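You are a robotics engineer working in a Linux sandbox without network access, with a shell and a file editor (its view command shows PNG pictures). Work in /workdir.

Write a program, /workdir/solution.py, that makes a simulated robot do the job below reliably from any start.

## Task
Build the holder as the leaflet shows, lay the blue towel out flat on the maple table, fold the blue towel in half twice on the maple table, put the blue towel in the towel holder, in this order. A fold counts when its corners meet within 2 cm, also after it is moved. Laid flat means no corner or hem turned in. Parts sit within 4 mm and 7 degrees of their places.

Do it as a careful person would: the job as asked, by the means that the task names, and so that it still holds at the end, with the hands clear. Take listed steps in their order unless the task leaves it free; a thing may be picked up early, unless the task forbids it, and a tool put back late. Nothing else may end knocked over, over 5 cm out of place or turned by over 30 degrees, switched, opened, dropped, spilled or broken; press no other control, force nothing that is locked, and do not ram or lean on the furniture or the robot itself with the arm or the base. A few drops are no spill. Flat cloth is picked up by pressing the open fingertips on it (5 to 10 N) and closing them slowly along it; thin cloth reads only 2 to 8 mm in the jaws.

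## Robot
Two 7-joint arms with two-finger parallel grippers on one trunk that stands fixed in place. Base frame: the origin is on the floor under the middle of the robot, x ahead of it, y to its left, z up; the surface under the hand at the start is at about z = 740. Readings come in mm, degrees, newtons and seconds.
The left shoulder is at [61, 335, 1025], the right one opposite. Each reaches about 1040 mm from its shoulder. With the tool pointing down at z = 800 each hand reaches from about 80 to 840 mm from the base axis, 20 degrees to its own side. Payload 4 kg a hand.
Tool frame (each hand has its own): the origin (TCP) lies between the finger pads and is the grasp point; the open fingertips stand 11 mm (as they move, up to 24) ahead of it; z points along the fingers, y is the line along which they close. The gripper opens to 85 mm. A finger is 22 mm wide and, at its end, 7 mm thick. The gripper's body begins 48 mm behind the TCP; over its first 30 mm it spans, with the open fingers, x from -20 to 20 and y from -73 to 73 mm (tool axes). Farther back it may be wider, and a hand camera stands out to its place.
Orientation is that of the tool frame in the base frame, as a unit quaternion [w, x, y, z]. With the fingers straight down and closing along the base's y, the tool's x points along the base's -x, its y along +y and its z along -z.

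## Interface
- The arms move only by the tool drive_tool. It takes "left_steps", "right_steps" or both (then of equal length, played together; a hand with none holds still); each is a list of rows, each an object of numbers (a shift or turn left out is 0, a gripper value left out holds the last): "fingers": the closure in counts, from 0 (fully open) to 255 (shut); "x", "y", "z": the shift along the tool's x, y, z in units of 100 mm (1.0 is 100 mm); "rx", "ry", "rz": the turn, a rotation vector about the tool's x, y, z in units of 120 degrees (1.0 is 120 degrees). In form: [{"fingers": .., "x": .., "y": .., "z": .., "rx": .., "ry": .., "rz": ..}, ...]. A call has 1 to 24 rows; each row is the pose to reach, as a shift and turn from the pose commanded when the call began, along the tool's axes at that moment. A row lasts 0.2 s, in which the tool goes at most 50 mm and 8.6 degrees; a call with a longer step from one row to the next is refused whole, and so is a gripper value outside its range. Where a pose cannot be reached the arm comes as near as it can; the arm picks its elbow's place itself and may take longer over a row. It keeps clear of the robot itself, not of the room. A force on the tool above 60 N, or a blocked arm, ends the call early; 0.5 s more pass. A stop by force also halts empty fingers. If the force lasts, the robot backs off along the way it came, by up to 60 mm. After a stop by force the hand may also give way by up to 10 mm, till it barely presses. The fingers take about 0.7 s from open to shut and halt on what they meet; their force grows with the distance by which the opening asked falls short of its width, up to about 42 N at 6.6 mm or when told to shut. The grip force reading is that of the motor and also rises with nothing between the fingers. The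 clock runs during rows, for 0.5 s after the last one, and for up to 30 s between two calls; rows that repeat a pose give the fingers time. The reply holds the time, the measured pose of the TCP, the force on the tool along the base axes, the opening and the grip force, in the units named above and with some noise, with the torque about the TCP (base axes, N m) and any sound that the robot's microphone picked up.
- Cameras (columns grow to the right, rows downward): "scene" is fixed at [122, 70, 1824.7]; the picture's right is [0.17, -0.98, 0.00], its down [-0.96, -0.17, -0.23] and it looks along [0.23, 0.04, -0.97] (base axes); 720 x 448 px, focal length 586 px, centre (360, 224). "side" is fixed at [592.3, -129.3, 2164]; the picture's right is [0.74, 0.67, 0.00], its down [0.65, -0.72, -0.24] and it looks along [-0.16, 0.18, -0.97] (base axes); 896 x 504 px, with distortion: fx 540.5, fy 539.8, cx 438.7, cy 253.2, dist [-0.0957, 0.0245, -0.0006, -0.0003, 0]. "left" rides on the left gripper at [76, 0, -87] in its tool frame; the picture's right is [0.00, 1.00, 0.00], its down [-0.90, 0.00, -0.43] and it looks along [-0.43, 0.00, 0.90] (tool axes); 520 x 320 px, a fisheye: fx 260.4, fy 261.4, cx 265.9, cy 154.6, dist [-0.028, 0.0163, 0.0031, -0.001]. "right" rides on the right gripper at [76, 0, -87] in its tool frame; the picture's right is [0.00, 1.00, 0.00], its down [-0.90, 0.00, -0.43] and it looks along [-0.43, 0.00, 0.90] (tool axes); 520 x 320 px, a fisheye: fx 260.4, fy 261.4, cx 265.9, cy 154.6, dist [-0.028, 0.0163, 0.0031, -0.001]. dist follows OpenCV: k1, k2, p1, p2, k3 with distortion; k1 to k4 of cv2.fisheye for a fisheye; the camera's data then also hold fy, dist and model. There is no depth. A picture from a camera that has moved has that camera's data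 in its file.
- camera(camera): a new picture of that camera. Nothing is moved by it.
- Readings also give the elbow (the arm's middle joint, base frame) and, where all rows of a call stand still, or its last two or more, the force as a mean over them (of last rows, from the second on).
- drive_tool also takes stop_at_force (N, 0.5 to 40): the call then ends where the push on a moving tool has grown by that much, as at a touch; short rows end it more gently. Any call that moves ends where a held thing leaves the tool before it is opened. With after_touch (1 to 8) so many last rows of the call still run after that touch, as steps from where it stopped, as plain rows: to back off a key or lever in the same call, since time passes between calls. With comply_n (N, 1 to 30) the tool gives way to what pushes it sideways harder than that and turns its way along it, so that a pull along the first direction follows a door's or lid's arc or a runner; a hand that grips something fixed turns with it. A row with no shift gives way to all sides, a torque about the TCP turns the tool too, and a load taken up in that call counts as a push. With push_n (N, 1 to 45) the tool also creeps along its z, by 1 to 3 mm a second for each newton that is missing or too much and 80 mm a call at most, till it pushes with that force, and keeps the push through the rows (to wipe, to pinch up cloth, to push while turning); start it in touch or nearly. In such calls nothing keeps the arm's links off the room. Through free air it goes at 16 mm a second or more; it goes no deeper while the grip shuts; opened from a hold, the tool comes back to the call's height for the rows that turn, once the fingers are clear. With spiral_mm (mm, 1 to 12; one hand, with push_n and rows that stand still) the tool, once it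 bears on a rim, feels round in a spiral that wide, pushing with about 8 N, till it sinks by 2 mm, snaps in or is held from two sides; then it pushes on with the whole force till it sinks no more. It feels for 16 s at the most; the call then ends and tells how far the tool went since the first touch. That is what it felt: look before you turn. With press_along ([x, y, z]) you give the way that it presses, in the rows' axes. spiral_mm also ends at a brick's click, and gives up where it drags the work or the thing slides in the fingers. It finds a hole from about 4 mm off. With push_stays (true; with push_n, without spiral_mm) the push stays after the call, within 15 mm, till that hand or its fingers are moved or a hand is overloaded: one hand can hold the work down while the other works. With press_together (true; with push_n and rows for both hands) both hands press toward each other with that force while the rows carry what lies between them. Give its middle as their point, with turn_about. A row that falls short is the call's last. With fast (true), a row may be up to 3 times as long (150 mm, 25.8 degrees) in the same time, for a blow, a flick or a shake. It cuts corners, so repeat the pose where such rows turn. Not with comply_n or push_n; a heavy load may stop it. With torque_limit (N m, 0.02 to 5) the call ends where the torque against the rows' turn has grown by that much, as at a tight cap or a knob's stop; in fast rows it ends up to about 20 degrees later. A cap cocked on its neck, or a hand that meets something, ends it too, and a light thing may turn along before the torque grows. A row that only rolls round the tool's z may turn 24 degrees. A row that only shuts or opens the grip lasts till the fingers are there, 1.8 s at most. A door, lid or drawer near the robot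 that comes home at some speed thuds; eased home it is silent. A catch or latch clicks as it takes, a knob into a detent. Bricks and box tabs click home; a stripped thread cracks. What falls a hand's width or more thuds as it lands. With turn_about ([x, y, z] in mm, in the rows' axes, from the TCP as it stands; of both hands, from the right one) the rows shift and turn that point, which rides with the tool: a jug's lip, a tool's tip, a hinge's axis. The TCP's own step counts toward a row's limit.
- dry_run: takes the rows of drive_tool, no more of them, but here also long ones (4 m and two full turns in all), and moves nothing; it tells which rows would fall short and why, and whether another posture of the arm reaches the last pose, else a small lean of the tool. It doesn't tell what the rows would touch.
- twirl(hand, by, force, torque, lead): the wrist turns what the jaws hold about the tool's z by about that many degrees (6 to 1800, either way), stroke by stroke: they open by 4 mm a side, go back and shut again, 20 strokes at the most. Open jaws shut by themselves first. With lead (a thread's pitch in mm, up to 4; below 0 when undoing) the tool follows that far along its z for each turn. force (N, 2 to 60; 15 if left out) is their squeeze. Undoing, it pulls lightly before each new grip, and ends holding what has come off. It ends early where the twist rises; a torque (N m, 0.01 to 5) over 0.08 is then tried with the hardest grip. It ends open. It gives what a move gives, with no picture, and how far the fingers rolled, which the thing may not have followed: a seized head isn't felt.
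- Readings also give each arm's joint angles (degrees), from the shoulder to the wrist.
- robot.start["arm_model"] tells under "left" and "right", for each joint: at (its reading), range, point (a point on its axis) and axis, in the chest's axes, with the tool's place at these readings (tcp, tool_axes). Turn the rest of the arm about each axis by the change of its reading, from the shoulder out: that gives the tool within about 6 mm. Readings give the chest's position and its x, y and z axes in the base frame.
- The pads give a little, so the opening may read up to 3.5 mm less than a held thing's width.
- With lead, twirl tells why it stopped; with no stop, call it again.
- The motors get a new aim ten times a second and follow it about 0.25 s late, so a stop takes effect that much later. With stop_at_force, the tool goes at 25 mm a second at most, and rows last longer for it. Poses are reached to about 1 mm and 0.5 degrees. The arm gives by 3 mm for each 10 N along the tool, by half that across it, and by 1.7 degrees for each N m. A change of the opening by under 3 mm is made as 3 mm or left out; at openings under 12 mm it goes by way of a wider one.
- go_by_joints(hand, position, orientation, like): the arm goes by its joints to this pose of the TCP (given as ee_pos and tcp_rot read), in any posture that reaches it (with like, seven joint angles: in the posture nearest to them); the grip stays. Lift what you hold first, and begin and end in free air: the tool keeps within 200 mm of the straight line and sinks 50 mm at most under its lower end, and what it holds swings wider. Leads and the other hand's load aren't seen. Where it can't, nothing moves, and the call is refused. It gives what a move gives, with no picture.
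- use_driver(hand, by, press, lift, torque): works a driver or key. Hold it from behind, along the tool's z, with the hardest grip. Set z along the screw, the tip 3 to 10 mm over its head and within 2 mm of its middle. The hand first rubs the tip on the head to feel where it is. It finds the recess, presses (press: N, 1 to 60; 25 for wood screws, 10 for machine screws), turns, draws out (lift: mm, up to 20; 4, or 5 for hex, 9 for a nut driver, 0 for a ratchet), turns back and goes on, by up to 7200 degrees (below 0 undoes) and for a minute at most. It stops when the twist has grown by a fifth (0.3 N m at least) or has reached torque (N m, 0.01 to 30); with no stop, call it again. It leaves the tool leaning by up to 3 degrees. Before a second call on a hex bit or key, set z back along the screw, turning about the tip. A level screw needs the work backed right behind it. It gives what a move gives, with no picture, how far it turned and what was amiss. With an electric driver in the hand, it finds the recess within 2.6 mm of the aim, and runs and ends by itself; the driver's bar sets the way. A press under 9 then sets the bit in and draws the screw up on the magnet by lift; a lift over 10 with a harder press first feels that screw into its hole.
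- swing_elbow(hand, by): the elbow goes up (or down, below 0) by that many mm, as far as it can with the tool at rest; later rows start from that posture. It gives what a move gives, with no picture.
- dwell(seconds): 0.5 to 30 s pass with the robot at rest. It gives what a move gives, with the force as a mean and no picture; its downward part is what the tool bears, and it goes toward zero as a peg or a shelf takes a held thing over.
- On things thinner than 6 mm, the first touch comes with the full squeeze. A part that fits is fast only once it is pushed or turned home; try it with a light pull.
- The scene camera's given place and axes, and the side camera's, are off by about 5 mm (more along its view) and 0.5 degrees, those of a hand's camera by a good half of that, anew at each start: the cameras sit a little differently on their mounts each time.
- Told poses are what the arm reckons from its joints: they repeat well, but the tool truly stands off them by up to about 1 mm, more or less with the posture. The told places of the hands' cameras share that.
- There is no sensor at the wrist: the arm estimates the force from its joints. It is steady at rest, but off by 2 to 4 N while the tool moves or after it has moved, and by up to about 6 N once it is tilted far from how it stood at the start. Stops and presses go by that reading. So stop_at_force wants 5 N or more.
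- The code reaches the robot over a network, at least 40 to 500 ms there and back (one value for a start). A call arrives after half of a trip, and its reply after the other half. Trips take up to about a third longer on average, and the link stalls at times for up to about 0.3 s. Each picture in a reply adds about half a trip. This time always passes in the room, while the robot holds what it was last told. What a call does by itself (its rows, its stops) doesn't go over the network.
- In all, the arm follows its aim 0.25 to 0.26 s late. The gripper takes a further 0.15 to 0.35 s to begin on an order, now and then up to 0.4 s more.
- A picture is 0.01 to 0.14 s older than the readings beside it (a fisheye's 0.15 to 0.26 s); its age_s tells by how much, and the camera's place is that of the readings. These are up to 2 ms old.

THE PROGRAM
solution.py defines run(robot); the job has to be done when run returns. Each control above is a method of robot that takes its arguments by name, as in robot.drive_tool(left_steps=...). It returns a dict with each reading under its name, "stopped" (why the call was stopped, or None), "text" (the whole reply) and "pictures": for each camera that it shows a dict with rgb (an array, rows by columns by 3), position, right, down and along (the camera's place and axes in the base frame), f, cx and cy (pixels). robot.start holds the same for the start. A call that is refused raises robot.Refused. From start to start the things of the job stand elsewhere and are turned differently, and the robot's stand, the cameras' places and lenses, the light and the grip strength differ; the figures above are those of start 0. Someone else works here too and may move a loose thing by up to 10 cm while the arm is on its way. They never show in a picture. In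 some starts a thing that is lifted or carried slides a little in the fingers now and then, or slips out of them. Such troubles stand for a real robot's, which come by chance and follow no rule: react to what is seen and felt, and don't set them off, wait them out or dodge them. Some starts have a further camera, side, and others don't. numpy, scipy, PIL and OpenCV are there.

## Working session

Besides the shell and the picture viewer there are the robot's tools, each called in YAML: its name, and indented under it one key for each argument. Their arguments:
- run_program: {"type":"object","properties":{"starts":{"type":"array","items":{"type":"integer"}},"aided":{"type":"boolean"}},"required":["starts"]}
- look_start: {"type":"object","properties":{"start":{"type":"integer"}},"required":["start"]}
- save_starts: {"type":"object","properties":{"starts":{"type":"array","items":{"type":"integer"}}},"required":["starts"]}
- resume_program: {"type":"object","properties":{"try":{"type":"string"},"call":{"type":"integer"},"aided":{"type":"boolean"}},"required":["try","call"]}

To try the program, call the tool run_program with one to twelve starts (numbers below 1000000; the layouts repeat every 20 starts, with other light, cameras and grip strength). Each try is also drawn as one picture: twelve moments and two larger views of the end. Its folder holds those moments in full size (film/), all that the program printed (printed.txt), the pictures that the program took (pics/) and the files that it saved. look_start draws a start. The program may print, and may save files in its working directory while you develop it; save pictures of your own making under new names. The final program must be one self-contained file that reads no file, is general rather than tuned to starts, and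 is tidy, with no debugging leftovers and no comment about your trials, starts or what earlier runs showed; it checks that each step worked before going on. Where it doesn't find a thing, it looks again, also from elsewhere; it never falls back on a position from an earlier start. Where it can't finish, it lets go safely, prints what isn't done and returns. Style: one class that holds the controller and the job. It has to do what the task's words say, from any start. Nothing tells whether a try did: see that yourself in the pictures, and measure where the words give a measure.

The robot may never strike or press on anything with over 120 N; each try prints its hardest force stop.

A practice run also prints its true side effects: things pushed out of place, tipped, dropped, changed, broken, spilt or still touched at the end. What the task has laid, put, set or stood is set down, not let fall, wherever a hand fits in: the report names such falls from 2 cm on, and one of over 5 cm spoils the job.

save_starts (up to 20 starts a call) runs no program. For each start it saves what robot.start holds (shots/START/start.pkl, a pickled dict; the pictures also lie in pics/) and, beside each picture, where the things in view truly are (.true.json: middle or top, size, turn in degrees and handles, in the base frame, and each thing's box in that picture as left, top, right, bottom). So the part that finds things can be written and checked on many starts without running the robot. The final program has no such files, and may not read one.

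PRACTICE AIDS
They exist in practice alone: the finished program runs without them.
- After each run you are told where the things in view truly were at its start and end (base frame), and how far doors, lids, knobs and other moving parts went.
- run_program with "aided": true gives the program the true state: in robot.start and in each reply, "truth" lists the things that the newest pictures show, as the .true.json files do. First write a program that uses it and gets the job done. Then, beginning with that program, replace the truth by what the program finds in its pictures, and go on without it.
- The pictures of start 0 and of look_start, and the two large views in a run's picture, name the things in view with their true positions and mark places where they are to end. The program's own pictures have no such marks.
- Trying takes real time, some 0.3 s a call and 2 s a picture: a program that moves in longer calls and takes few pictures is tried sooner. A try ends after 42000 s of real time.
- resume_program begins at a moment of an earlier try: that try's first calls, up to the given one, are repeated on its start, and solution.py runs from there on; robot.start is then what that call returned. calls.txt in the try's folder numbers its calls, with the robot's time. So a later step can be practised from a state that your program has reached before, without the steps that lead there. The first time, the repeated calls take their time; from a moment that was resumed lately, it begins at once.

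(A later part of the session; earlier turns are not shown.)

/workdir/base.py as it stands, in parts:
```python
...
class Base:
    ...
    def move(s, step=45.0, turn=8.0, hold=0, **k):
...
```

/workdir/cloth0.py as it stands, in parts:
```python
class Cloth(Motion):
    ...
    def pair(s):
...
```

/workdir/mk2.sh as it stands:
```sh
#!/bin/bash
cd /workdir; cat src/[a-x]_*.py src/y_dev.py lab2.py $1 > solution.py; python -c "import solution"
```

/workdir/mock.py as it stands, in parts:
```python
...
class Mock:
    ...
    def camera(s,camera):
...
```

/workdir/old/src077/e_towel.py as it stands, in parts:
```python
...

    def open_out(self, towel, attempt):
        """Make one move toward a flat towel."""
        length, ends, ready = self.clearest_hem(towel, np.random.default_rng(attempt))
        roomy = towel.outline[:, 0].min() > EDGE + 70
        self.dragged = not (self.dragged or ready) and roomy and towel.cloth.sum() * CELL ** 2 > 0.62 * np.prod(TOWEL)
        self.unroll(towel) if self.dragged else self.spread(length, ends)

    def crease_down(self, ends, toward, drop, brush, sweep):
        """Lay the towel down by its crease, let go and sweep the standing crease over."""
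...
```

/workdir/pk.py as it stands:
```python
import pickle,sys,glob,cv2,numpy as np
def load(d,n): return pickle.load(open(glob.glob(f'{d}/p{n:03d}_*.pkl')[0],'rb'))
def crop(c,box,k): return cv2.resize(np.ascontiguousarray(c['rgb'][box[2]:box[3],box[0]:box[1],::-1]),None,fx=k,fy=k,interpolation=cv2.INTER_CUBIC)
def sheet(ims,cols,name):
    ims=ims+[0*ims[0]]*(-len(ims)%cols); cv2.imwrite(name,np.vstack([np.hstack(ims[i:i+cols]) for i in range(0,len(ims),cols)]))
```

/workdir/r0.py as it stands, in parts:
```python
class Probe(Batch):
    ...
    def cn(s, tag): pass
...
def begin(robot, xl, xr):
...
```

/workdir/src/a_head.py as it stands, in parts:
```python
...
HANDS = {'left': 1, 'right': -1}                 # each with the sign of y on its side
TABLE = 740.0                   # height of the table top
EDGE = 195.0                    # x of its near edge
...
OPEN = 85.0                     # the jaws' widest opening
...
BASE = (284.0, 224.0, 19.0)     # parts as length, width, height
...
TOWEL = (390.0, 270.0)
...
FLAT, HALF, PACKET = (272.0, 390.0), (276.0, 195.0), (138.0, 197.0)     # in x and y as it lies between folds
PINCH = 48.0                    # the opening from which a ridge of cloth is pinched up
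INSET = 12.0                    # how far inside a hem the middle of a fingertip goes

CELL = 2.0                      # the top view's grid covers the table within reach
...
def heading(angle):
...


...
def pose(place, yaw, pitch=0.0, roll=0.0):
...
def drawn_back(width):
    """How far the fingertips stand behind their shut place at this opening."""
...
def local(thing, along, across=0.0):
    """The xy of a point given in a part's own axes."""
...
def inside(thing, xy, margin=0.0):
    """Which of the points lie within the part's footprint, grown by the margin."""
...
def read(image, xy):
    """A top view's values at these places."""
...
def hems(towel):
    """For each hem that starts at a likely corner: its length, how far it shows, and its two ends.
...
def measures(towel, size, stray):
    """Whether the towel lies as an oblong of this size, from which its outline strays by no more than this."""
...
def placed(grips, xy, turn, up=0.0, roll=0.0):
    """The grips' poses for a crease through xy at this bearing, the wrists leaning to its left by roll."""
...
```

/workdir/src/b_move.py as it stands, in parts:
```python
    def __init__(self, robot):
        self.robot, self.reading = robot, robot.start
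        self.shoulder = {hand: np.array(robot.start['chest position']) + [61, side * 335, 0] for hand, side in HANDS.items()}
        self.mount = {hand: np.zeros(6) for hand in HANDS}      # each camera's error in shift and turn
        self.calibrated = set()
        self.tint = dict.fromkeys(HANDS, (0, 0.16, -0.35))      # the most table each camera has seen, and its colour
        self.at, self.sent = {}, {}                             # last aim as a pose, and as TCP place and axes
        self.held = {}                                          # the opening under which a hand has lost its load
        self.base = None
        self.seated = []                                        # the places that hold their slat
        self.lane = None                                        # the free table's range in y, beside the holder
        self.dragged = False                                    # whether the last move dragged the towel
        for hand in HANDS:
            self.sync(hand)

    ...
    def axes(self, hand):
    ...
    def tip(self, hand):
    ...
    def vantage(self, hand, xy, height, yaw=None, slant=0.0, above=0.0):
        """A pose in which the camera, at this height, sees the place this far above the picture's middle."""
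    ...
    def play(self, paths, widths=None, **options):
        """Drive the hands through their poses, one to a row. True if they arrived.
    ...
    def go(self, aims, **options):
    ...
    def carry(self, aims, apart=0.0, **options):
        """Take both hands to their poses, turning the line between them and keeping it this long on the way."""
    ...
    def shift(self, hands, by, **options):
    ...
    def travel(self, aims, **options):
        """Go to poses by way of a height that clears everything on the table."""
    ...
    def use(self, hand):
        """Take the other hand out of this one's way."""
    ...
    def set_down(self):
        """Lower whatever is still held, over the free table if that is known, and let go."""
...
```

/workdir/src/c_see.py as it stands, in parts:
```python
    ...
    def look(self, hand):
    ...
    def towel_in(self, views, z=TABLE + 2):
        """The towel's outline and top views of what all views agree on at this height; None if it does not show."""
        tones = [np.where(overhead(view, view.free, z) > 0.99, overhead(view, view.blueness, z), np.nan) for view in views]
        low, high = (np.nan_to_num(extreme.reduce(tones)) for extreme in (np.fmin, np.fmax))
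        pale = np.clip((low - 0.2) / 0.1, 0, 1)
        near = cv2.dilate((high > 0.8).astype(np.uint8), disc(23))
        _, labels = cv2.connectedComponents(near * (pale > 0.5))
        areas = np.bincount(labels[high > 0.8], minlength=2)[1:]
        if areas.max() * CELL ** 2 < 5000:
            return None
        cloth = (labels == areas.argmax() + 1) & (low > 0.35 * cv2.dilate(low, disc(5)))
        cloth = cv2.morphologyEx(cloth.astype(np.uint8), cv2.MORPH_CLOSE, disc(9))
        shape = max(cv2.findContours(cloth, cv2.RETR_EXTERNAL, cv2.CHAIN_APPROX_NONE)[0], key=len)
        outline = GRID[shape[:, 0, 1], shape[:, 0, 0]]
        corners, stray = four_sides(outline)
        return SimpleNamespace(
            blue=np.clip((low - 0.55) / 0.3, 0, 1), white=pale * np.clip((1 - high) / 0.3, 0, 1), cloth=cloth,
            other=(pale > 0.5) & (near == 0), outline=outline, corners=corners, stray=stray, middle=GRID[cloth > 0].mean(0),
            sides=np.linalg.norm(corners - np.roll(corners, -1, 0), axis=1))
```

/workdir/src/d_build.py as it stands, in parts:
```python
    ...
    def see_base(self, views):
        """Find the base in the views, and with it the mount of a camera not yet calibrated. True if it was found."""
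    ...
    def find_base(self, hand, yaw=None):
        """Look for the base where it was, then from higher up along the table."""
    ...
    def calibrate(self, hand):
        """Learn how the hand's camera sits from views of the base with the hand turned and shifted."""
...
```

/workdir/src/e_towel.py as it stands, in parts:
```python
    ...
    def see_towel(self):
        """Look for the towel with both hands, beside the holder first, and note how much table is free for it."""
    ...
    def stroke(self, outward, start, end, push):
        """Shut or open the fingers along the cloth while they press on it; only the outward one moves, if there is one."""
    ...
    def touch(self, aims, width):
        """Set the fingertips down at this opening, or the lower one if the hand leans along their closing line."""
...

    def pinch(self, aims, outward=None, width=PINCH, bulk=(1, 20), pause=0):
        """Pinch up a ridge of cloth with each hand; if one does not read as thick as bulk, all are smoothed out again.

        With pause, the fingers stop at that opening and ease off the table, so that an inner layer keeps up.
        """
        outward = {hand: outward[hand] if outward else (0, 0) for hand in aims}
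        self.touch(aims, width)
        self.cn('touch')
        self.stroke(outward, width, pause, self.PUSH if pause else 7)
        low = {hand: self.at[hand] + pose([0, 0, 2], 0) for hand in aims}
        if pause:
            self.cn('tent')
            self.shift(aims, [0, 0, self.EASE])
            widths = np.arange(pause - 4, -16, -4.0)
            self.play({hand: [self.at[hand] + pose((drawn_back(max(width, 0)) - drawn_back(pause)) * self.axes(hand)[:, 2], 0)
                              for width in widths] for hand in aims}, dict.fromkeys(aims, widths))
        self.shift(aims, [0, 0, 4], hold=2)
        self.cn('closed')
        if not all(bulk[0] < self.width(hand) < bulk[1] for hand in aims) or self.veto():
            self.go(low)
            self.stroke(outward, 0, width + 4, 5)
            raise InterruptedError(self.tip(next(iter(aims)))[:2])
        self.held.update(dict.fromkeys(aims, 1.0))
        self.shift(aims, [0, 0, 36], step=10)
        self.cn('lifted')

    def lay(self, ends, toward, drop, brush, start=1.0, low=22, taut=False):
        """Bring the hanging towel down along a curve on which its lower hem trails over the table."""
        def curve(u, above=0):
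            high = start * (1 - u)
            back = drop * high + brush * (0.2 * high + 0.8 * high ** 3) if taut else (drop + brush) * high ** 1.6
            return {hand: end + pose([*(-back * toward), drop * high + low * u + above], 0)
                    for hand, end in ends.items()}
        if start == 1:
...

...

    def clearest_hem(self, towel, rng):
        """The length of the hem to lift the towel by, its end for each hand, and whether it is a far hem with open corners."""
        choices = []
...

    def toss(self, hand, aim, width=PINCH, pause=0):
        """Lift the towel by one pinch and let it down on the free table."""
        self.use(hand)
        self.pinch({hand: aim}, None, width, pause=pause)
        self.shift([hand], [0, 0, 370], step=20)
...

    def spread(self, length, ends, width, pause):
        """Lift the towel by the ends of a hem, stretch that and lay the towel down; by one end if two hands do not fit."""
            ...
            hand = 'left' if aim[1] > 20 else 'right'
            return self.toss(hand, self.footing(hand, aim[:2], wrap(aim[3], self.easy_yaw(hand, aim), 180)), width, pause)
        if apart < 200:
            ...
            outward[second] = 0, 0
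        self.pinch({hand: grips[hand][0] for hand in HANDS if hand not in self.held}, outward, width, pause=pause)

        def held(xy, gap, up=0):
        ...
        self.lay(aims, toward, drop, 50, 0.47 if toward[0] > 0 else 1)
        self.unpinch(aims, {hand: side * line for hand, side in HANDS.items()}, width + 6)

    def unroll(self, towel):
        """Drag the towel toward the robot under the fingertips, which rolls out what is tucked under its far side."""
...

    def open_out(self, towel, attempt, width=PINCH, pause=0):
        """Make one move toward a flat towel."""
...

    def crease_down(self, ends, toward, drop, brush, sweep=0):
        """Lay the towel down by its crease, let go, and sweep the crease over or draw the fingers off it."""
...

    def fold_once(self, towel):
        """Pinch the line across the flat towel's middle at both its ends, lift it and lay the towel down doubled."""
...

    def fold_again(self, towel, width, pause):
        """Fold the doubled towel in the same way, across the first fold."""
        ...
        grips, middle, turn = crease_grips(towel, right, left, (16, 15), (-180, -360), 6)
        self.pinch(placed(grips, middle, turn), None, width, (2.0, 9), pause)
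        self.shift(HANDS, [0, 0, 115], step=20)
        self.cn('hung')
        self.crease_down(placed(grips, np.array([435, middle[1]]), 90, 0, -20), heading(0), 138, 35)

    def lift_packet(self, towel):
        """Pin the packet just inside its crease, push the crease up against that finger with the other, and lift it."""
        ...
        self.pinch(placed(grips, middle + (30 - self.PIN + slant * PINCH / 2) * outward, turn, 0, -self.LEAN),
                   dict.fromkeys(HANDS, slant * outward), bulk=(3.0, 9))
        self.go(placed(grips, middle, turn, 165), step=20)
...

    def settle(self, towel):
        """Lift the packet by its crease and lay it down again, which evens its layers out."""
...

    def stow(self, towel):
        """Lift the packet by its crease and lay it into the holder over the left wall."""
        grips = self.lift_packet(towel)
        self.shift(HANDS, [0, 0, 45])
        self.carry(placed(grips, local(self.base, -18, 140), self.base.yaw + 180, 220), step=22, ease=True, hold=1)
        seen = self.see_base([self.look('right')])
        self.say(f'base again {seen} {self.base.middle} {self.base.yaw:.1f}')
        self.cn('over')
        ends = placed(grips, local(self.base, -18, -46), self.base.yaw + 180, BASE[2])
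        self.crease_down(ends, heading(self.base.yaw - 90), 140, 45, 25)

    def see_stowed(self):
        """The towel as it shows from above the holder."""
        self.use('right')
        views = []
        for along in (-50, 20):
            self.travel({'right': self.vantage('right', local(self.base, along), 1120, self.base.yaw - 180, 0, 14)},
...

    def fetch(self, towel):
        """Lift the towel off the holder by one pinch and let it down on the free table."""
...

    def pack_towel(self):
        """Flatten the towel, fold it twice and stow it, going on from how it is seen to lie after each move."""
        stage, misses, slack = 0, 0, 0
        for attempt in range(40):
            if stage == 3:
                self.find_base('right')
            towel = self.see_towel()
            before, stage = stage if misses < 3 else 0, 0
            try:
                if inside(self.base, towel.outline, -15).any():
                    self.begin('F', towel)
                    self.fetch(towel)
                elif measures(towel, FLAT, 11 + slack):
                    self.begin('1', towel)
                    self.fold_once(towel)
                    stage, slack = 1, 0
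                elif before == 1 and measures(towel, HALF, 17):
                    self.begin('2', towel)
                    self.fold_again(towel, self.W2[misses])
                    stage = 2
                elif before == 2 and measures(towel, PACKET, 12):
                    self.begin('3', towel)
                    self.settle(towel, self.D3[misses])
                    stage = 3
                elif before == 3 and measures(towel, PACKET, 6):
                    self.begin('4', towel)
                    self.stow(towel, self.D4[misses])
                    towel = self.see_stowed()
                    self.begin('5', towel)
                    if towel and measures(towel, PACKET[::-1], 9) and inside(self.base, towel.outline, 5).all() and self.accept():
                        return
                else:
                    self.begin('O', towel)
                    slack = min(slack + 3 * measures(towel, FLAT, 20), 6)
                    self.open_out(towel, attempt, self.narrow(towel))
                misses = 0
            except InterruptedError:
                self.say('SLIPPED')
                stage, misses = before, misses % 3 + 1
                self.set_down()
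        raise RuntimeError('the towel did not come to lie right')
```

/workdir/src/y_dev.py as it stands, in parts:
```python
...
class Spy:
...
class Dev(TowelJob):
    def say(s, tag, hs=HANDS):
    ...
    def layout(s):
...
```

View /workdir/runs/086_start341/sheet.png

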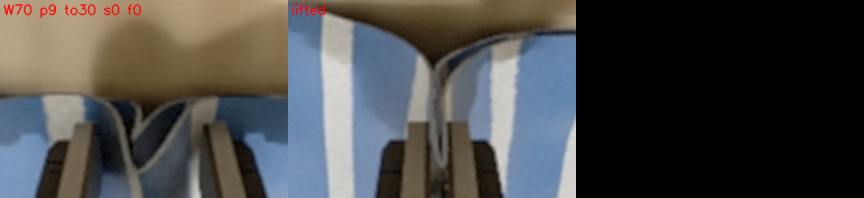

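```bash
cd /workdir; ls runs/084_start345/film | tr '\n' ' '; cat > t38.py <<'E'
import cv2,glob,numpy as np
from pk import sheet
ims=[]
for k in (341,345,347,348,350):
    F=sorted(glob.glob(f'runs/084_start{k}/film/*'))
    for f in F[-4:]:
        im=cv2.imread(f); im=cv2.resize(im,(448,280),interpolation=cv2.INTER_AREA); cv2.putText(im,f'{k} '+f.split('/')[-1],(3,14),0,0.5,(0,0,255),1); ims.append(im)
sheet(ims,4,'v/a.png')
E
python t38.py; for k in 347; do tail -5 runs/084_start$k/say.txt | cut -c1-200; done; grep -l SLIPPED runs/0[78]*/say.txt | wc -l; grep -h -i -E "stopped.*(left|slip|lost)" runs/0[78]*/log.txt | cut -c1-100 | sort | uniq -c | head
```

```text
00_0s.png 01_16s.png 02_41s.png 03_59s.png 04_83s.png 05_102s.png 06_136s.png 07_160s.png 08_197s.png 09_238s.png 10_297s.png 11_346s.png centre [409.6  24.2] [411.8 220.7] outline [408.1  24.2] [412.6 220.7] #104 t230(1791) 
SEE p24 stray 43 sides [150. 206. 178. 195.] mid [374. 114.] | open 0.29 top 774 L 123 115 S 79 8 D 120 122 [[352,98,1],[273,105,1],[316,212,3],[322,217,1]] #129 t280(2251) 
BEGIN O #129 t280(2251) 
390.0 [316. 212.] 0.89 a-84 i6 [316.   6.] 0.58 a90 i0 #129 t280(2252) 
gap 152 #152 t334(2715) stopped l: [ 399.7  236.1 1023.7] F[2.7, -5.5, -1.2] w2.0 r: [ 398.5   80.3 1023.3] F[-0.9, 8.1, -1.6] w2.9
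31
      1 stopped in row 1 (left hand): the arm was blocked (hand on the other arm); the commanded pose is now
     15 stopped in row 1 (left hand): the held thing left the tool; the commanded pose is now the measured o
      6 stopped in row 1 (right hand): the held thing left the tool; the commanded pose is now the measured 
     11 stopped in row 10 (left hand): the force on the tool changed by as much as was asked; the commanded 
     48 stopped in row 11 (left hand): the force on the tool changed by as much as was asked; the commanded 
      2 stopped in row 11 (left hand): the held thing left the tool; the commanded pose is now the measured 
      1 stopped in row 12 (left hand): the force on the tool changed by as much as was asked; the commanded 
      1 stopped in row 13 (left hand): the force on the tool changed by as much as was asked; the commanded 
      1 stopped in row 16 (left hand): the held thing left the tool; the commanded pose is now the measured 
      2 stopped in row 2 (left hand): the arm was blocked (upper arm on something outside); the commanded po
```

View /workdir/v/a.png

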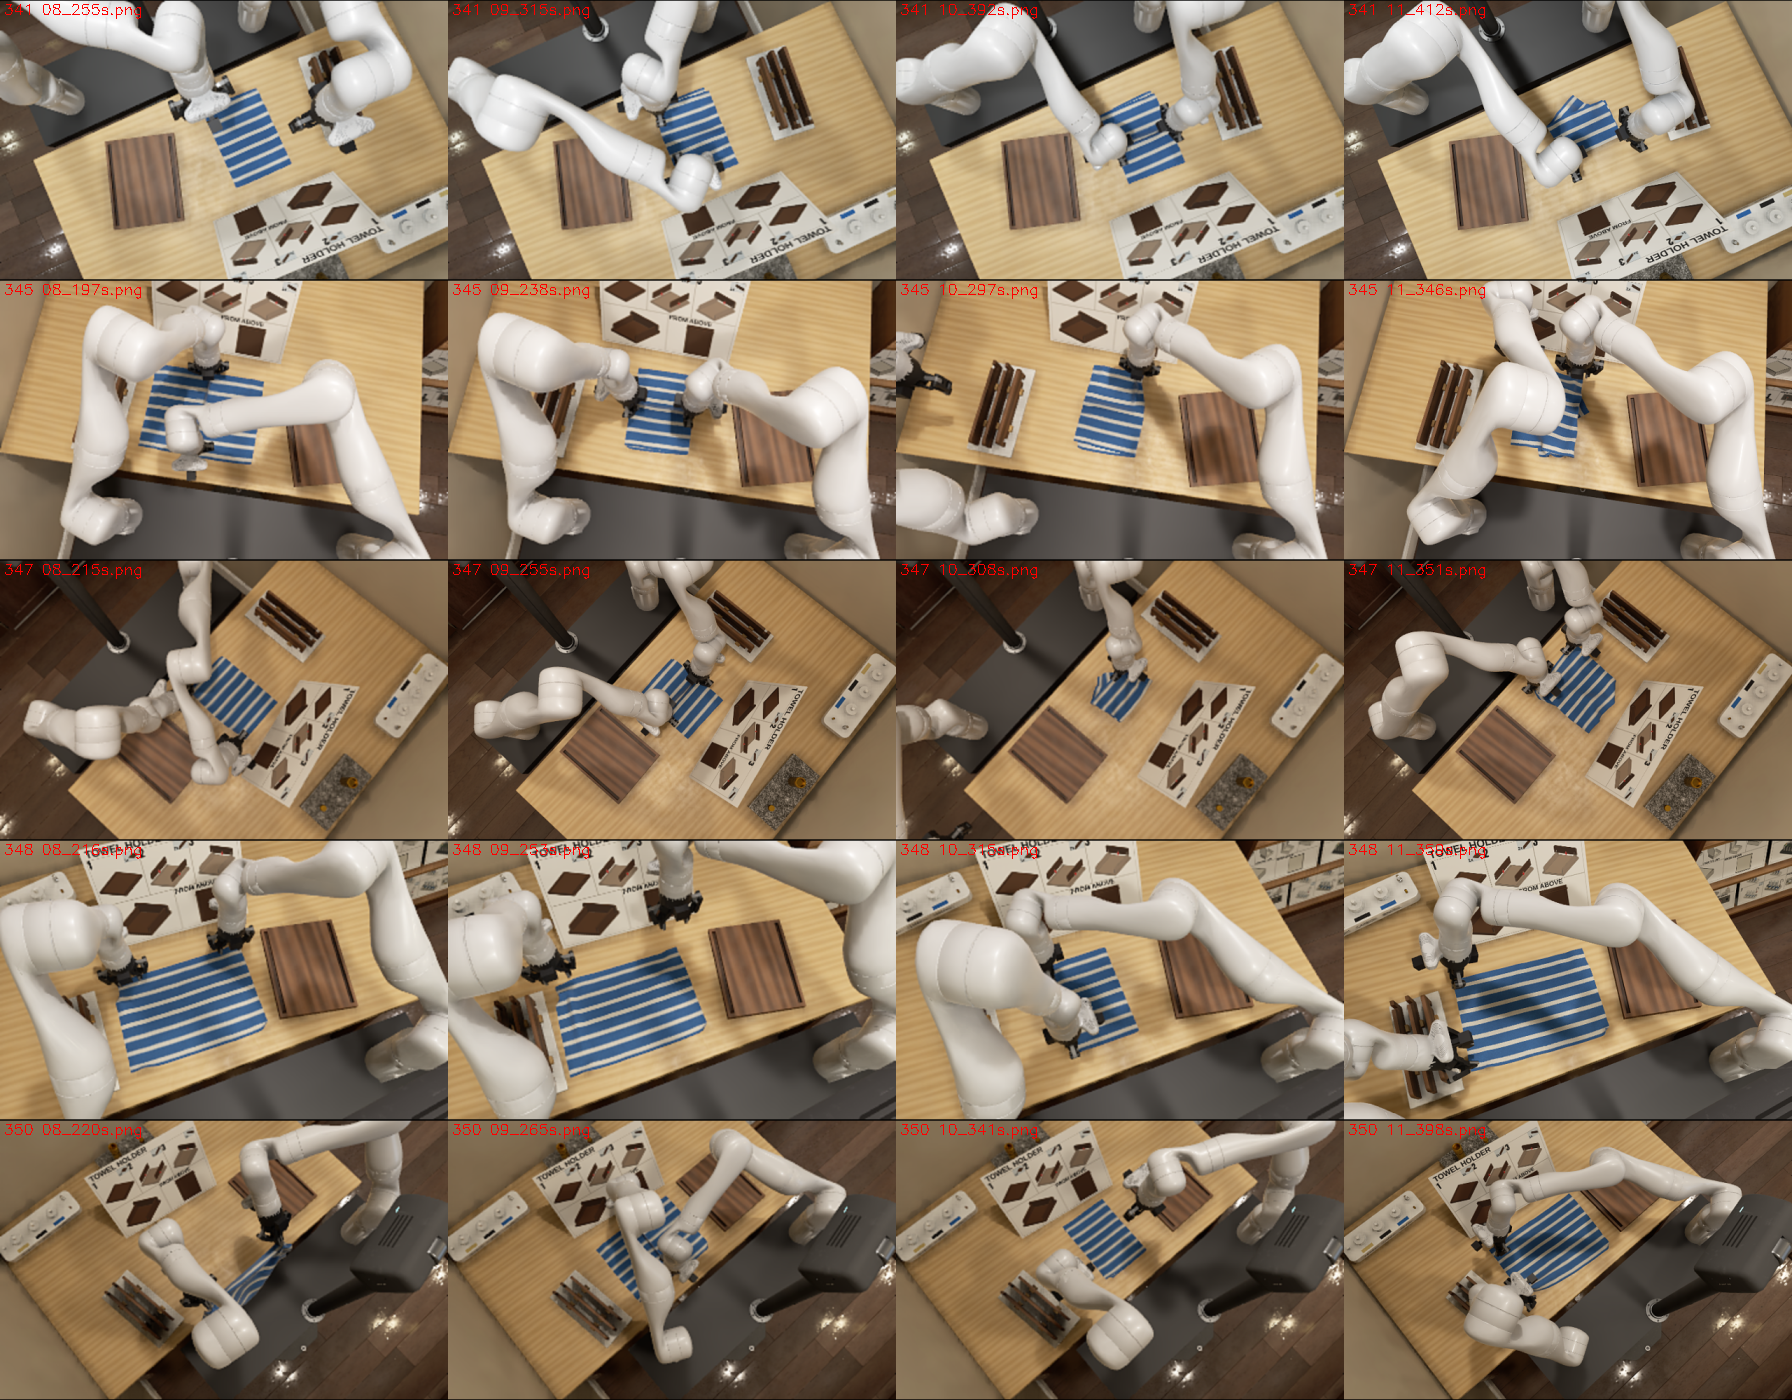

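```bash
cd /workdir; cp -r src old/src_1630; grep -h 'base again' runs/*/say.txt | cut -c1-60 | sort | uniq -c | head -20; python - <<'E'
import re
p='src/e_towel.py'; s=open(p).read()
def rep(a,b,n=1):
    global s
    assert s.count(a)==n,(a,s.count(a)); s=s.replace(a,b)
def between(a,b,new):
    global s
    i,j=s.index(a),s.index(b) if b else len(s); s=s[:i]+new+s[j:]
between("    def pinch(self","    def lay(self",'''    def pinch(self, aims, outward=None, width=PINCH, pause=0, rise=0, least=(1, 1)):
        """Pinch up a ridge of cloth with each hand; if one reads thinner than least, all are smoothed out again.

        With pause, the fingers stop at that opening and rise off the table, so that an inner layer stays in the ridge.
        """
        outward = {hand: outward[hand] if outward else (0, 0) for hand in aims}
        self.touch(aims, width)
        self.cn('touch')
        self.stroke(outward, width, pause, 9 if pause else 7)
        low = {hand: self.at[hand] + pose([0, 0, 2], 0) for hand in aims}
        if pause:
            self.cn('tent')
            self.shift(aims, [0, 0, rise])
            widths = np.arange(pause - 5, -16, -5.0)
            self.play({hand: [self.at[hand] + pose((drawn_back(max(width, 0)) - drawn_back(pause)) * self.axes(hand)[:, 2], 0)
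                              for width in widths] for hand in aims}, dict.fromkeys(aims, widths))
        self.shift(aims, [0, 0, 4], hold=2)
        self.cn('closed')
        if any(self.width(hand) < bulk for hand, bulk in zip(aims, least)):
            self.go(low)
            self.stroke(outward, 0, min(width + 16, OPEN), 5)
            raise InterruptedError(self.tip(next(iter(aims)))[:2])
        self.held.update(dict.fromkeys(aims, 1.0))
        self.shift(aims, [0, 0, 36], step=10)
        self.cn('lifted')

''')
between("    def clearest_hem(self","    def toss(self",'''    def clearest_hem(self, towel, folded, rng):
        """The length of the hem to lift the towel by, and its end for each hand."""
        choices = []
        for length, shown, *pair in hems(towel):
            ends = dict(zip(HANDS, sorted(pair, key=lambda end: end.xy @ [0.7, -1])))
            merit = sum(end.score for end in pair) + min(shown / length, 1) + rng.normal(0, 0.03)
            merit += 0.4 * (length == TOWEL[0] and pair[0].into[0] < -0.5 and pair[1].score > 0.6)      # allows a wipe
            merit += 0.8 * (folded and length == TOWEL[1] and pair[0].into[1] < -0.5)       # a fold's open end
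            merit -= 1.2 * (towel.share > 0.9 and pair[0].into @ self.lifted > 0.7)         # has just been tried
            merit -= 1.0 * (np.linalg.norm(pair[0].xy - pair[1].xy) < 160)                  # too short for two hands
            merit -= 2.0 * any(np.linalg.norm(end.xy - self.shoulder[hand][:2]) > 860 or end.xy[0] < EDGE + 5
                               for hand, end in ends.items())
            choices.append((merit, length, ends))
        return max(choices, key=lambda choice: choice[0])[1:]

''')
rep("def toss(self, hand, aim, width=PINCH, pause=0):","def toss(self, hand, aim, style=ALL_LAYERS):")
rep("self.pinch({hand: aim}, None, width, pause=pause)","self.pinch({hand: aim}, None, *style)")
rep("def spread(self, length, ends, width, pause):","def spread(self, length, ends, style):")
rep("180)), width, pause)","180)), style)")
rep("None, width, pause=pause)","None, *style)")
rep("outward, width, pause=pause)","outward, *style)")
rep("HANDS.items()}, width + 6)","HANDS.items()}, style[0] + 6)")
s=s.replace('ALL_LAYERS','ONE_LAYER')
between("    def unroll(self","    def crease_down(self",'''    def open_out(self, towel, attempt):
        """Make one move toward a flat towel; of one that an earlier move has left folded, take only the top layer."""
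        folded = attempt > 0 and towel.share < 0.62
        length, ends = self.clearest_hem(towel, folded, np.random.default_rng(attempt))
        self.spread(length, ends, TOP_LAYER if folded else ONE_LAYER)
        self.lifted = ends['left'].into * (towel.share > 0.62)

''')
rep("def fold_again(self, towel, width, pause):","def fold_again(self, towel):")
rep("self.pinch(placed(grips, middle, turn), None, width, (2.0, 9), pause)","self.pinch(placed(grips, middle, turn), None, *self.BOTH_LAYERS, (2.95, 2.0))")
rep('''        self.crease_down(placed(grips, np.array([435, middle[1]]), 90, 0, -20), heading(0), 138, 35)

    def lift_packet''','''        self.lay_packet(grips, middle[1])

    def lay_packet(self, grips, y):
        self.crease_down(placed(grips, np.array([435, y]), 90, 0, -20), heading(0), 138, 35)

    def lift_packet''')
rep("dict.fromkeys(HANDS, slant * outward), bulk=(3.0, 9))","dict.fromkeys(HANDS, slant * outward), least=(2.95, 2.95))")
between("    def settle(self","    def see_stowed(self",'''    def stow(self, towel):
        """Lay the packet into the holder over the left wall. If the holder is not seen, put it back and give False."""
        grips = self.lift_packet(towel)
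        self.shift(HANDS, [0, 0, 45])
        self.carry(placed(grips, local(self.base, -18, 140), self.base.yaw + 180, 220), step=22, ease=True, hold=1)
        if not self.see_base([self.look('right')]):
            self.lay_packet(grips, towel.middle[1])
            self.find_base('right')
            return False
        self.say(f'base again {self.base.middle} {self.base.yaw:.1f}')
        self.cn('over')
        ends = placed(grips, local(self.base, -18, -46), self.base.yaw + 180, BASE[2])
        self.crease_down(ends, heading(self.base.yaw - 90), 140, 45, 25)
        return True

''')
between("    def see_stowed(self","    def fetch(self",'''    def lies_in_holder(self):
        """Whether the towel shows from above as a neat packet within the holder."""
        self.use('right')
        views = []
        for along in (-50, 20):
            self.travel({'right': self.vantage('right', local(self.base, along), 1120, self.base.yaw - 180, 0, 14)},
                        widths={'right': OPEN}, hold=1)
            views.append(self.look('right'))
        towel = self.towel_in(views, TABLE + BASE[2] + 6)
        self.begin('5', towel)
        return towel and measures(towel, PACKET[::-1], 9) and inside(self.base, towel.outline, 5).all()

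''')
between("    def pack_towel(self",None,'''    def pack_towel(self):
        """Flatten the towel, fold it twice and stow it, going on from how it is seen to lie after each move."""
        moves = misses = slack = 0          # moves counts the folds and the re-layings of the packet
        for attempt in range(24):
            towel = self.see_towel()
            before, moves = moves if misses < 3 else 0, 0
            try:
                if inside(self.base, towel.outline, -15).any():
                    self.begin('F', towel)
                    self.fetch(towel)
                elif measures(towel, FLAT, 11 + slack):
                    self.begin('1', towel)
                    self.fold_once(towel)
                    moves, slack = 1, 0
                elif before == 1 and measures(towel, HALF, 17):
                    self.begin('2', towel)
                    self.fold_again(towel)
                    moves = 2
                elif before > 1 and measures(towel, PACKET, 5.5 if before == 2 else 7):
                    self.begin('4', towel)
                    if self.stow(towel) and self.lies_in_holder():
                        return
                    moves = before
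                elif before in (2, 3) and measures(towel, PACKET, 14):
                    self.begin('3', towel)
                    self.lay_packet(self.lift_packet(towel), towel.middle[1])
                    moves = before + 1
                else:
                    self.begin('O', towel)
                    slack = min(slack + 2 * measures(towel, FLAT, 20), 6)
                    self.open_out(towel, attempt)
                misses = 0
            except InterruptedError:
                self.say('SLIPPED')
                moves, misses = before, misses % 3 + 1
                self.set_down()
        raise RuntimeError('the towel did not come to lie right')

    # ------------------------------------------------------------------ the job

    def run(self):
        """Do the steps in their order; if one cannot be finished, let go and tell what is left."""
        steps = [('build the holder', self.build_holder), ('lay out, fold and stow the towel', self.pack_towel)]
        try:
            while steps:
                steps[0][1]()
                steps.pop(0)
        except (RuntimeError, InterruptedError, self.robot.Refused) as trouble:
            with suppress(RuntimeError, InterruptedError, self.robot.Refused):
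                self.set_down()
            print(f'Not done: {"; ".join(name for name, _ in steps)} ({trouble}).')
''')
open(p,'w').write(s)
p='src/a_head.py'; s=open(p).read()
rep("""INSET = 12.0""","""ONE_LAYER, TOP_LAYER, BOTH_LAYERS = (PINCH, 0, 0), (36, 20, 7), (70, 30, 13)      # pinches as opening, pause and rise
INSET = 12.0""")
open(p,'w').write(s)
p='src/b_move.py'; s=open(p).read()
rep("""        self.dragged = False                                    # whether the last move dragged the towel
""","""        self.lifted = np.zeros(2)                               # the way into the cloth from the hem last lifted
""")
open(p,'w').write(s)
p='src/c_see.py'; s=open(p).read()
rep("""            sides=np.linalg.norm(corners - np.roll(corners, -1, 0), axis=1))""","""            sides=np.linalg.norm(corners - np.roll(corners, -1, 0), axis=1), share=cloth.sum() * CELL ** 2 / np.prod(TOWEL))""")
open(p,'w').write(s)
E
cat mock.py; grep -h 'SEE' runs/07[678]*/say.txt | awk '$6<215 && $6>185' | head -0; grep -h -B1 'BEGIN 5' runs/*/say.txt | grep SEE | cut -c1-220
```

```text
      1 base again True [ 375.3 -208.6  749.5] -9.8 #382 t774(2984) 
      1 base again True [ 380.7 -210.7  749.5] 17.2 #421 t782(2673) 
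"""Kinematic stand-in for smoke tests: python mock.py layout [layout...]"""
import sys,os,pickle,json,glob,numpy as np,cv2,importlib.util,io,contextlib,traceback
from scipy.spatial.transform import Rotation as Ro
sp=importlib.util.spec_from_file_location('sol','/workdir/solution.py'); S=importlib.util.module_from_spec(sp); sp.loader.exec_module(S)
class Mock:
    class Refused(Exception): pass
    def __init__(s,n):
        st=pickle.load(open(f'/workdir/shots/{n}/start.pkl','rb')); T={}
        for f in glob.glob(f'/workdir/shots/{n}/**/*.true.json',recursive=True):
            j=json.load(open(f))
            for t in (j if isinstance(j,list) else j['things']):
                if 'centre' in t: T[(t['name'],tuple(t['centre']))]=t
        s.T=list(T.values()); s.P={}
        for i,t in enumerate(s.T):
            sz={'towel holder':S.BASE,'side slat':S.SIDE,'cross slat':S.CROSS,'slat board':(290,140,12)}.get(t['name'])
            if sz: s.P[i]=S.standing(sz,t['centre'][:2],752 if sz[1]==10 else 740,t['yaw']+90)
            if t['name']=='towel holder': s.base=s.P[i]
        s.towel=S.standing((392,275,2),(390,[t for t in s.T if t['name']=='blue towel'][0]['centre'][1]),740,88)
        s.H={h:dict(p=np.array(st[h+'_ee_pos']),R=np.diag([-1.,1,-1]),w=85.,yaw=0.,held=None) for h in S.HANDS}
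        for h in S.HANDS: s.H[h]['R']=S.frame(-180); s.H[h]['yaw']=-180.
        s.t=0; s.calls=0; s.pics=0; s.start=s.read(); s.start['truth']=s.truth()
    def truth(s):
        for i,p in s.P.items(): s.T[i]=dict(s.T[i],centre=p.middle.round().tolist(),yaw=p.yaw-90,tilt=0)
        return [dict(t,own_corners=[[0,0,0]]*4,top_z=750) for t in s.T]
    def read(s,stopped=None):
        r={'stopped':stopped,'text':'','clock':s.t,'chest position':[0,0,1025]}
        for h,H in s.H.items():
            sh=np.array([61,335 if h=='left' else -335,1025]); w=H['p']-309*H['R'][:,2]; q=S.bearing(w-sh)-180-H['yaw']
            far=np.linalg.norm(w-sh); lean=np.degrees(np.arccos((w-sh)[2]/far)-np.arccos(np.clip((421**2+far**2-314**2)/(842*far),-1,1)))
            if s.calls>3 and lean<3: print('   MOCK lean',h,round(lean),H['p'].round(),s.calls)
            if s.calls>3 and (abs(q)>178 or not 262<np.linalg.norm(w-sh)<712): print('   MOCK reach',h,round(q),round(np.linalg.norm(w-sh)),H['p'].round())
            r.update({h+'_ee_pos':H['p'].tolist(),h+'_tcp_rot':np.roll(Ro.from_matrix(H['R']).as_quat(),1).tolist(),h+'_grip_width':H['w'],h+'_contact_force':[0,0,0],h+'_elbow':sh.tolist(),h+'_joint angles':[0,20,0,0,0,70]+[q if h=='left' else -q]})
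        return r
    def dwell(s,seconds): s.t+=seconds; return s.read()
    def drive_tool(s,stop_at_force=None,push_n=None,**k):
        stopped=None; s.calls+=1
        for h,H in s.H.items():
            rows=k.get(h+'_steps')
            if not rows: continue
            assert 1<=len(rows)<=24; p0,R0=H['p'].copy(),H['R'].copy()
            for r in rows:
                p=p0+R0@np.array([r['x'],r['y'],r['z']])*100; R=R0@Ro.from_rotvec(np.array([r['rx'],r['ry'],r['rz']])*120,degrees=True).as_matrix()
                if np.linalg.norm(p-H['p'])>50.01*(3 if k.get('fast') else 1) or S.angle_between(R,H['R'])>8.61*(3 if k.get('fast') else 1): raise s.Refused(f'step {np.linalg.norm(p-H["p"])} {S.angle_between(R,H["R"])}')
                H['p'],H['R']=p,R; H['yaw']=S.wrap(Ro.from_matrix(R*[-1,1,-1]).as_euler('ZXY',degrees=True)[0],H['yaw']); tip=p+24*R[:,2]
                if 'fingers' in r:
                    H['w']=85*(1-r['fingers']/255)
                    if H['w']>11: H['held']=None
                    elif H['held'] is None:
                        for P in s.P.values():
                            if P.size[1]==10 and np.linalg.norm((P.middle-tip)[:2])<8 and tip[2]<815: H['held']=(P,tip[2]-P.middle[2]); H['rel']=R.T@P.axes
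                    H['w']=10. if H['held'] else max(H['w'],2.5 if s.towel.size[0]>300 else 5)
                if H['held']:
                    P,dz=H['held']; P.middle=tip-[0,0,dz]; P.axes=R@H['rel']; P.yaw=S.bearing(P.axes[:,0]); d=(P.middle-s.base.middle)@s.base.axes
                    if stop_at_force:
                        floor=(747 if np.hypot(d[0],abs(d[1])-98)<2 else 753 if abs(abs(d[1])-98)<2 else 759) if P.size==S.SIDE else (759 if np.hypot(d[0]-110,d[1])<2 else 783 if abs(d[0]-110)<2 else 807)
                        e=floor-(P.middle[2]-P.size[2]/2)
                        if e>0: H['p'][2]+=e; P.middle[2]+=e; stopped='force'; break
            if h=='right' and abs(H["w"]-23)<0.2 and H['p'][2]<805 and 'fingers' in rows[0] and s.H['left']['p'][2]<805 and abs(s.H["left"]["w"]-23)<0.2:
                m=(s.H['left']['p']+H['p'])[:2]/2; L=s.towel.size[0]
                s.towel=S.standing((275,195,2),m+[0,75],740,0) if L>300 else S.standing((195,137,2),m+[-55,0],740,90) if not S.inside(s.base,m) else S.standing((195,137,2),S.local(s.base,-18),760,s.base.yaw)
            if push_n: H['p'][2]+=20*S.inside(s.base,H['p'][:2])+742-(H['p']+24*H['R'][:,2])[2]
        s.t+=0.2*max(len(k.get(h+'_steps',[])) for h in S.HANDS)+0.7
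        return s.read(stopped)
    def camera(s,camera):
        s.pics+=1
        if camera not in s.H: return {'pictures':{camera:{}},'truth':s.truth()}
        H=s.H[camera]; R=H['R']; A=R@np.array([[0,1,0],[-0.9015,0,-0.4328],[-0.4328,0,0.9015]]).T; o=H['p']+R@[76,0,-87]
        x,y=np.meshgrid((np.arange(520)-260)/260,(np.arange(320)-160)/260); a=np.hypot(x,y)+1e-9; D=np.dstack([x/a*np.sin(a),y/a*np.sin(a),np.cos(a)])@A.T
        at=lambda z:o+D*((z-o[2])/np.minimum(D[...,2],-1e-3))[...,None]
        im=np.zeros((320,520,3))+[215,180,120]; G=at(742); m=S.inside(s.towel,G[...,:2]); im[m]=[60,110,170]
        im[m&(((G[...,:2]-s.towel.middle[:2])@S.heading(s.towel.yaw+90)+120)%39.5<13)]=[215,210,195]
        for P in sorted(s.P.values(),key=lambda P:(P.size[1]==10,-np.linalg.norm(P.middle-o))):
            im[S.hits(P,o,o+D)]=[225,220,205] if P.size[1]==140 else [80,50,32]; G=at(P.middle[2]+P.size[2]/2)[...,:2]
            if P.size[1]!=140: im[S.inside(P,G)]=[150,105,75]
            if P.size==S.SIDE: im[S.inside(S.standing((12,10,1),S.local(P,110),0,P.yaw),G)]=[40,25,15]
            if P.size==S.BASE:
                for sg in (1,-1): im[S.inside(S.standing(S.GROOVE,S.local(P,0,sg*98),0,P.yaw),G)]=[40,22,15]
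        if s.towel.middle[2]>755: im[S.inside(s.towel,at(765)[...,:2])]=[60,110,170]
        return {'truth':s.truth(),'pictures':{camera:dict(rgb=im.astype(np.uint8),position=o,right=A[:,0],down=A[:,1],along=A[:,2],f=260,fy=260,cx=260,cy=160,dist=[0,0,0,0])}}
os.makedirs('/tmp/mock',exist_ok=True); os.chdir('/tmp/mock')
for n in sys.argv[1:]:
    m=Mock(int(n)); out=io.StringIO()
    try:
        with contextlib.redirect_stdout(out): S.run(m)
    except Exception: out.write('CRASH '+traceback.format_exc()[-900:])
    L=out.getvalue().split('\n'); bad=[i for i,l in enumerate(L) if 'CRASH' in l]
    print(n,'t',round(m.t),'calls',m.calls,'pics',m.pics,*(L if os.environ.get('V') else [l for l in L if 'MOCK' in l or 'FAIL' in l or 'ot done' in l][:8]+(L[bad[0]:] if bad else [])),sep='\n' if bad or os.environ.get('V') else ' ')
SEE p55 stray 9 sides [204. 139. 202. 150.] mid [ 356. -190.] | open 0.27 top 783 L 20 1 S 16 6 D 16 6 [[274,-103,22],[273,-119,21],[272,-119,20],[273,-123,25]] #397 t798(3076) 
SEE p57 stray 4 sides [203. 140. 196. 140.] mid [ 357. -201.] | open 0.26 top 779 L 5 5 S 7 12 D 11 8 [[244,-166,23],[250,-170,22],[251,-174,20],[248,-163,24]] #436 t806(2778) 
```

```bash
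cd /workdir; cat > lab2.py <<'E'
class Batch(Dev):
    ims = []; stage = ''; limit = 3300; assemble = True
    def note(s, tag, extra='', T=None):
        if not s.robot.truth: return
        T = [t for t in (T or s.robot.r.camera(camera='scene')['truth']) if t['name'] == 'blue towel']
        with open('note.txt', 'a') as o: print(repr((tag, s.robot.calls, T[0]['own_corners'] if T else None, [s.width(h) for h in HANDS], T[0]['top_z'] if T else 0, extra)), file=o)
    def pic(s, tag, hand='left'): s.robot.camera(hand); s.note('pic', (tag, s.robot.n), s.robot.truth)
    def cn(s, tag):
        if s.stage in '234' and tag in ('closed', 'hung', 'low') or s.stage + tag in ('4over', '4free', '2tent'): s.note(s.stage + tag)
        if s.stage == '2' and tag in ('tent', 'lifted') or s.stage in '34' and tag == 'closed': s.pic(s.stage + tag)
    def begin(s, stage, t):
        s.stage = stage
        s.note('at' + stage, t and (round(t.stray), t.sides.round().tolist()), s.robot.truth); s.say('BEGIN ' + stage, [])
        if time.time() - s.robot.T > s.limit and stage not in '45': raise RuntimeError('time')
    def find_slat(s, *a):
        if time.time() - s.robot.T > s.limit: raise RuntimeError('slow assembly')
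        return Dev.find_slat(s, *a)
    def build_holder(s):
        if s.assemble: Dev.build_holder(s); s.say('BUILT', [])
        else: [s.calibrate(hand) for hand in ('right', 'left')]
        open('mount.txt', 'w').write(repr({h: m.tolist() for h, m in s.mount.items()}))
E
cat > e64.py <<'E'
def run(robot):
    J = Batch(Spy(robot)); k = J.layout() if J.robot.truth else 0
    J.BOTH_LAYERS = [(70, 30, 13), (70, 20, 10), (82, 34, 18), (64, 26, 11)][k % 4]; J.LEAN, J.PIN = 24, 20; J.limit = 3900
    open('V.txt', 'w').write(repr(J.BOTH_LAYERS))
    J.run()
E
./mk2.sh e64.py; rm -f /tmp/mock/*; (python mock.py 4 13 & python mock.py 8 17; wait) 2>&1 | cut -c1-600; grep -E 'BEGIN|BUILT|SLIP|top ' /tmp/mock/say.txt | cut -c1-60 | head -40
```

```text
4 t 114 calls 53 pics 22 Not done: build the holder; lay out, fold and stow the towel (the base of the holder was not found).
13 t 122 calls 56 pics 25 Not done: build the holder; lay out, fold and stow the towel (the base of the holder was not found).
8 t 178 calls 84 pics 38    MOCK reach right 9 261 [ 301. -340.  786.]    MOCK lean right 3 [ 301. -340.  924.] 48 Not done: build the holder; lay out, fold and stow the towel (the base of the holder was not found).
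17 t 121 calls 56 pics 25 Not done: build the holder; lay out, fold and stow the towel (the base of the holder was not found).
top right -45.0 #61 t100(12)  r: [ 383.4 -342.6  762. ] F[0,
top right -45.4 #63 t104(13)  r: [ 300.5 -339.8  762. ] F[0,
top right -45.0 #63 t103(12)  r: [ 321.6 -204.9  762. ] F[0,
top right -45.0 #63 t103(11)  r: [ 310. -226.  762.] F[0, 0,
```

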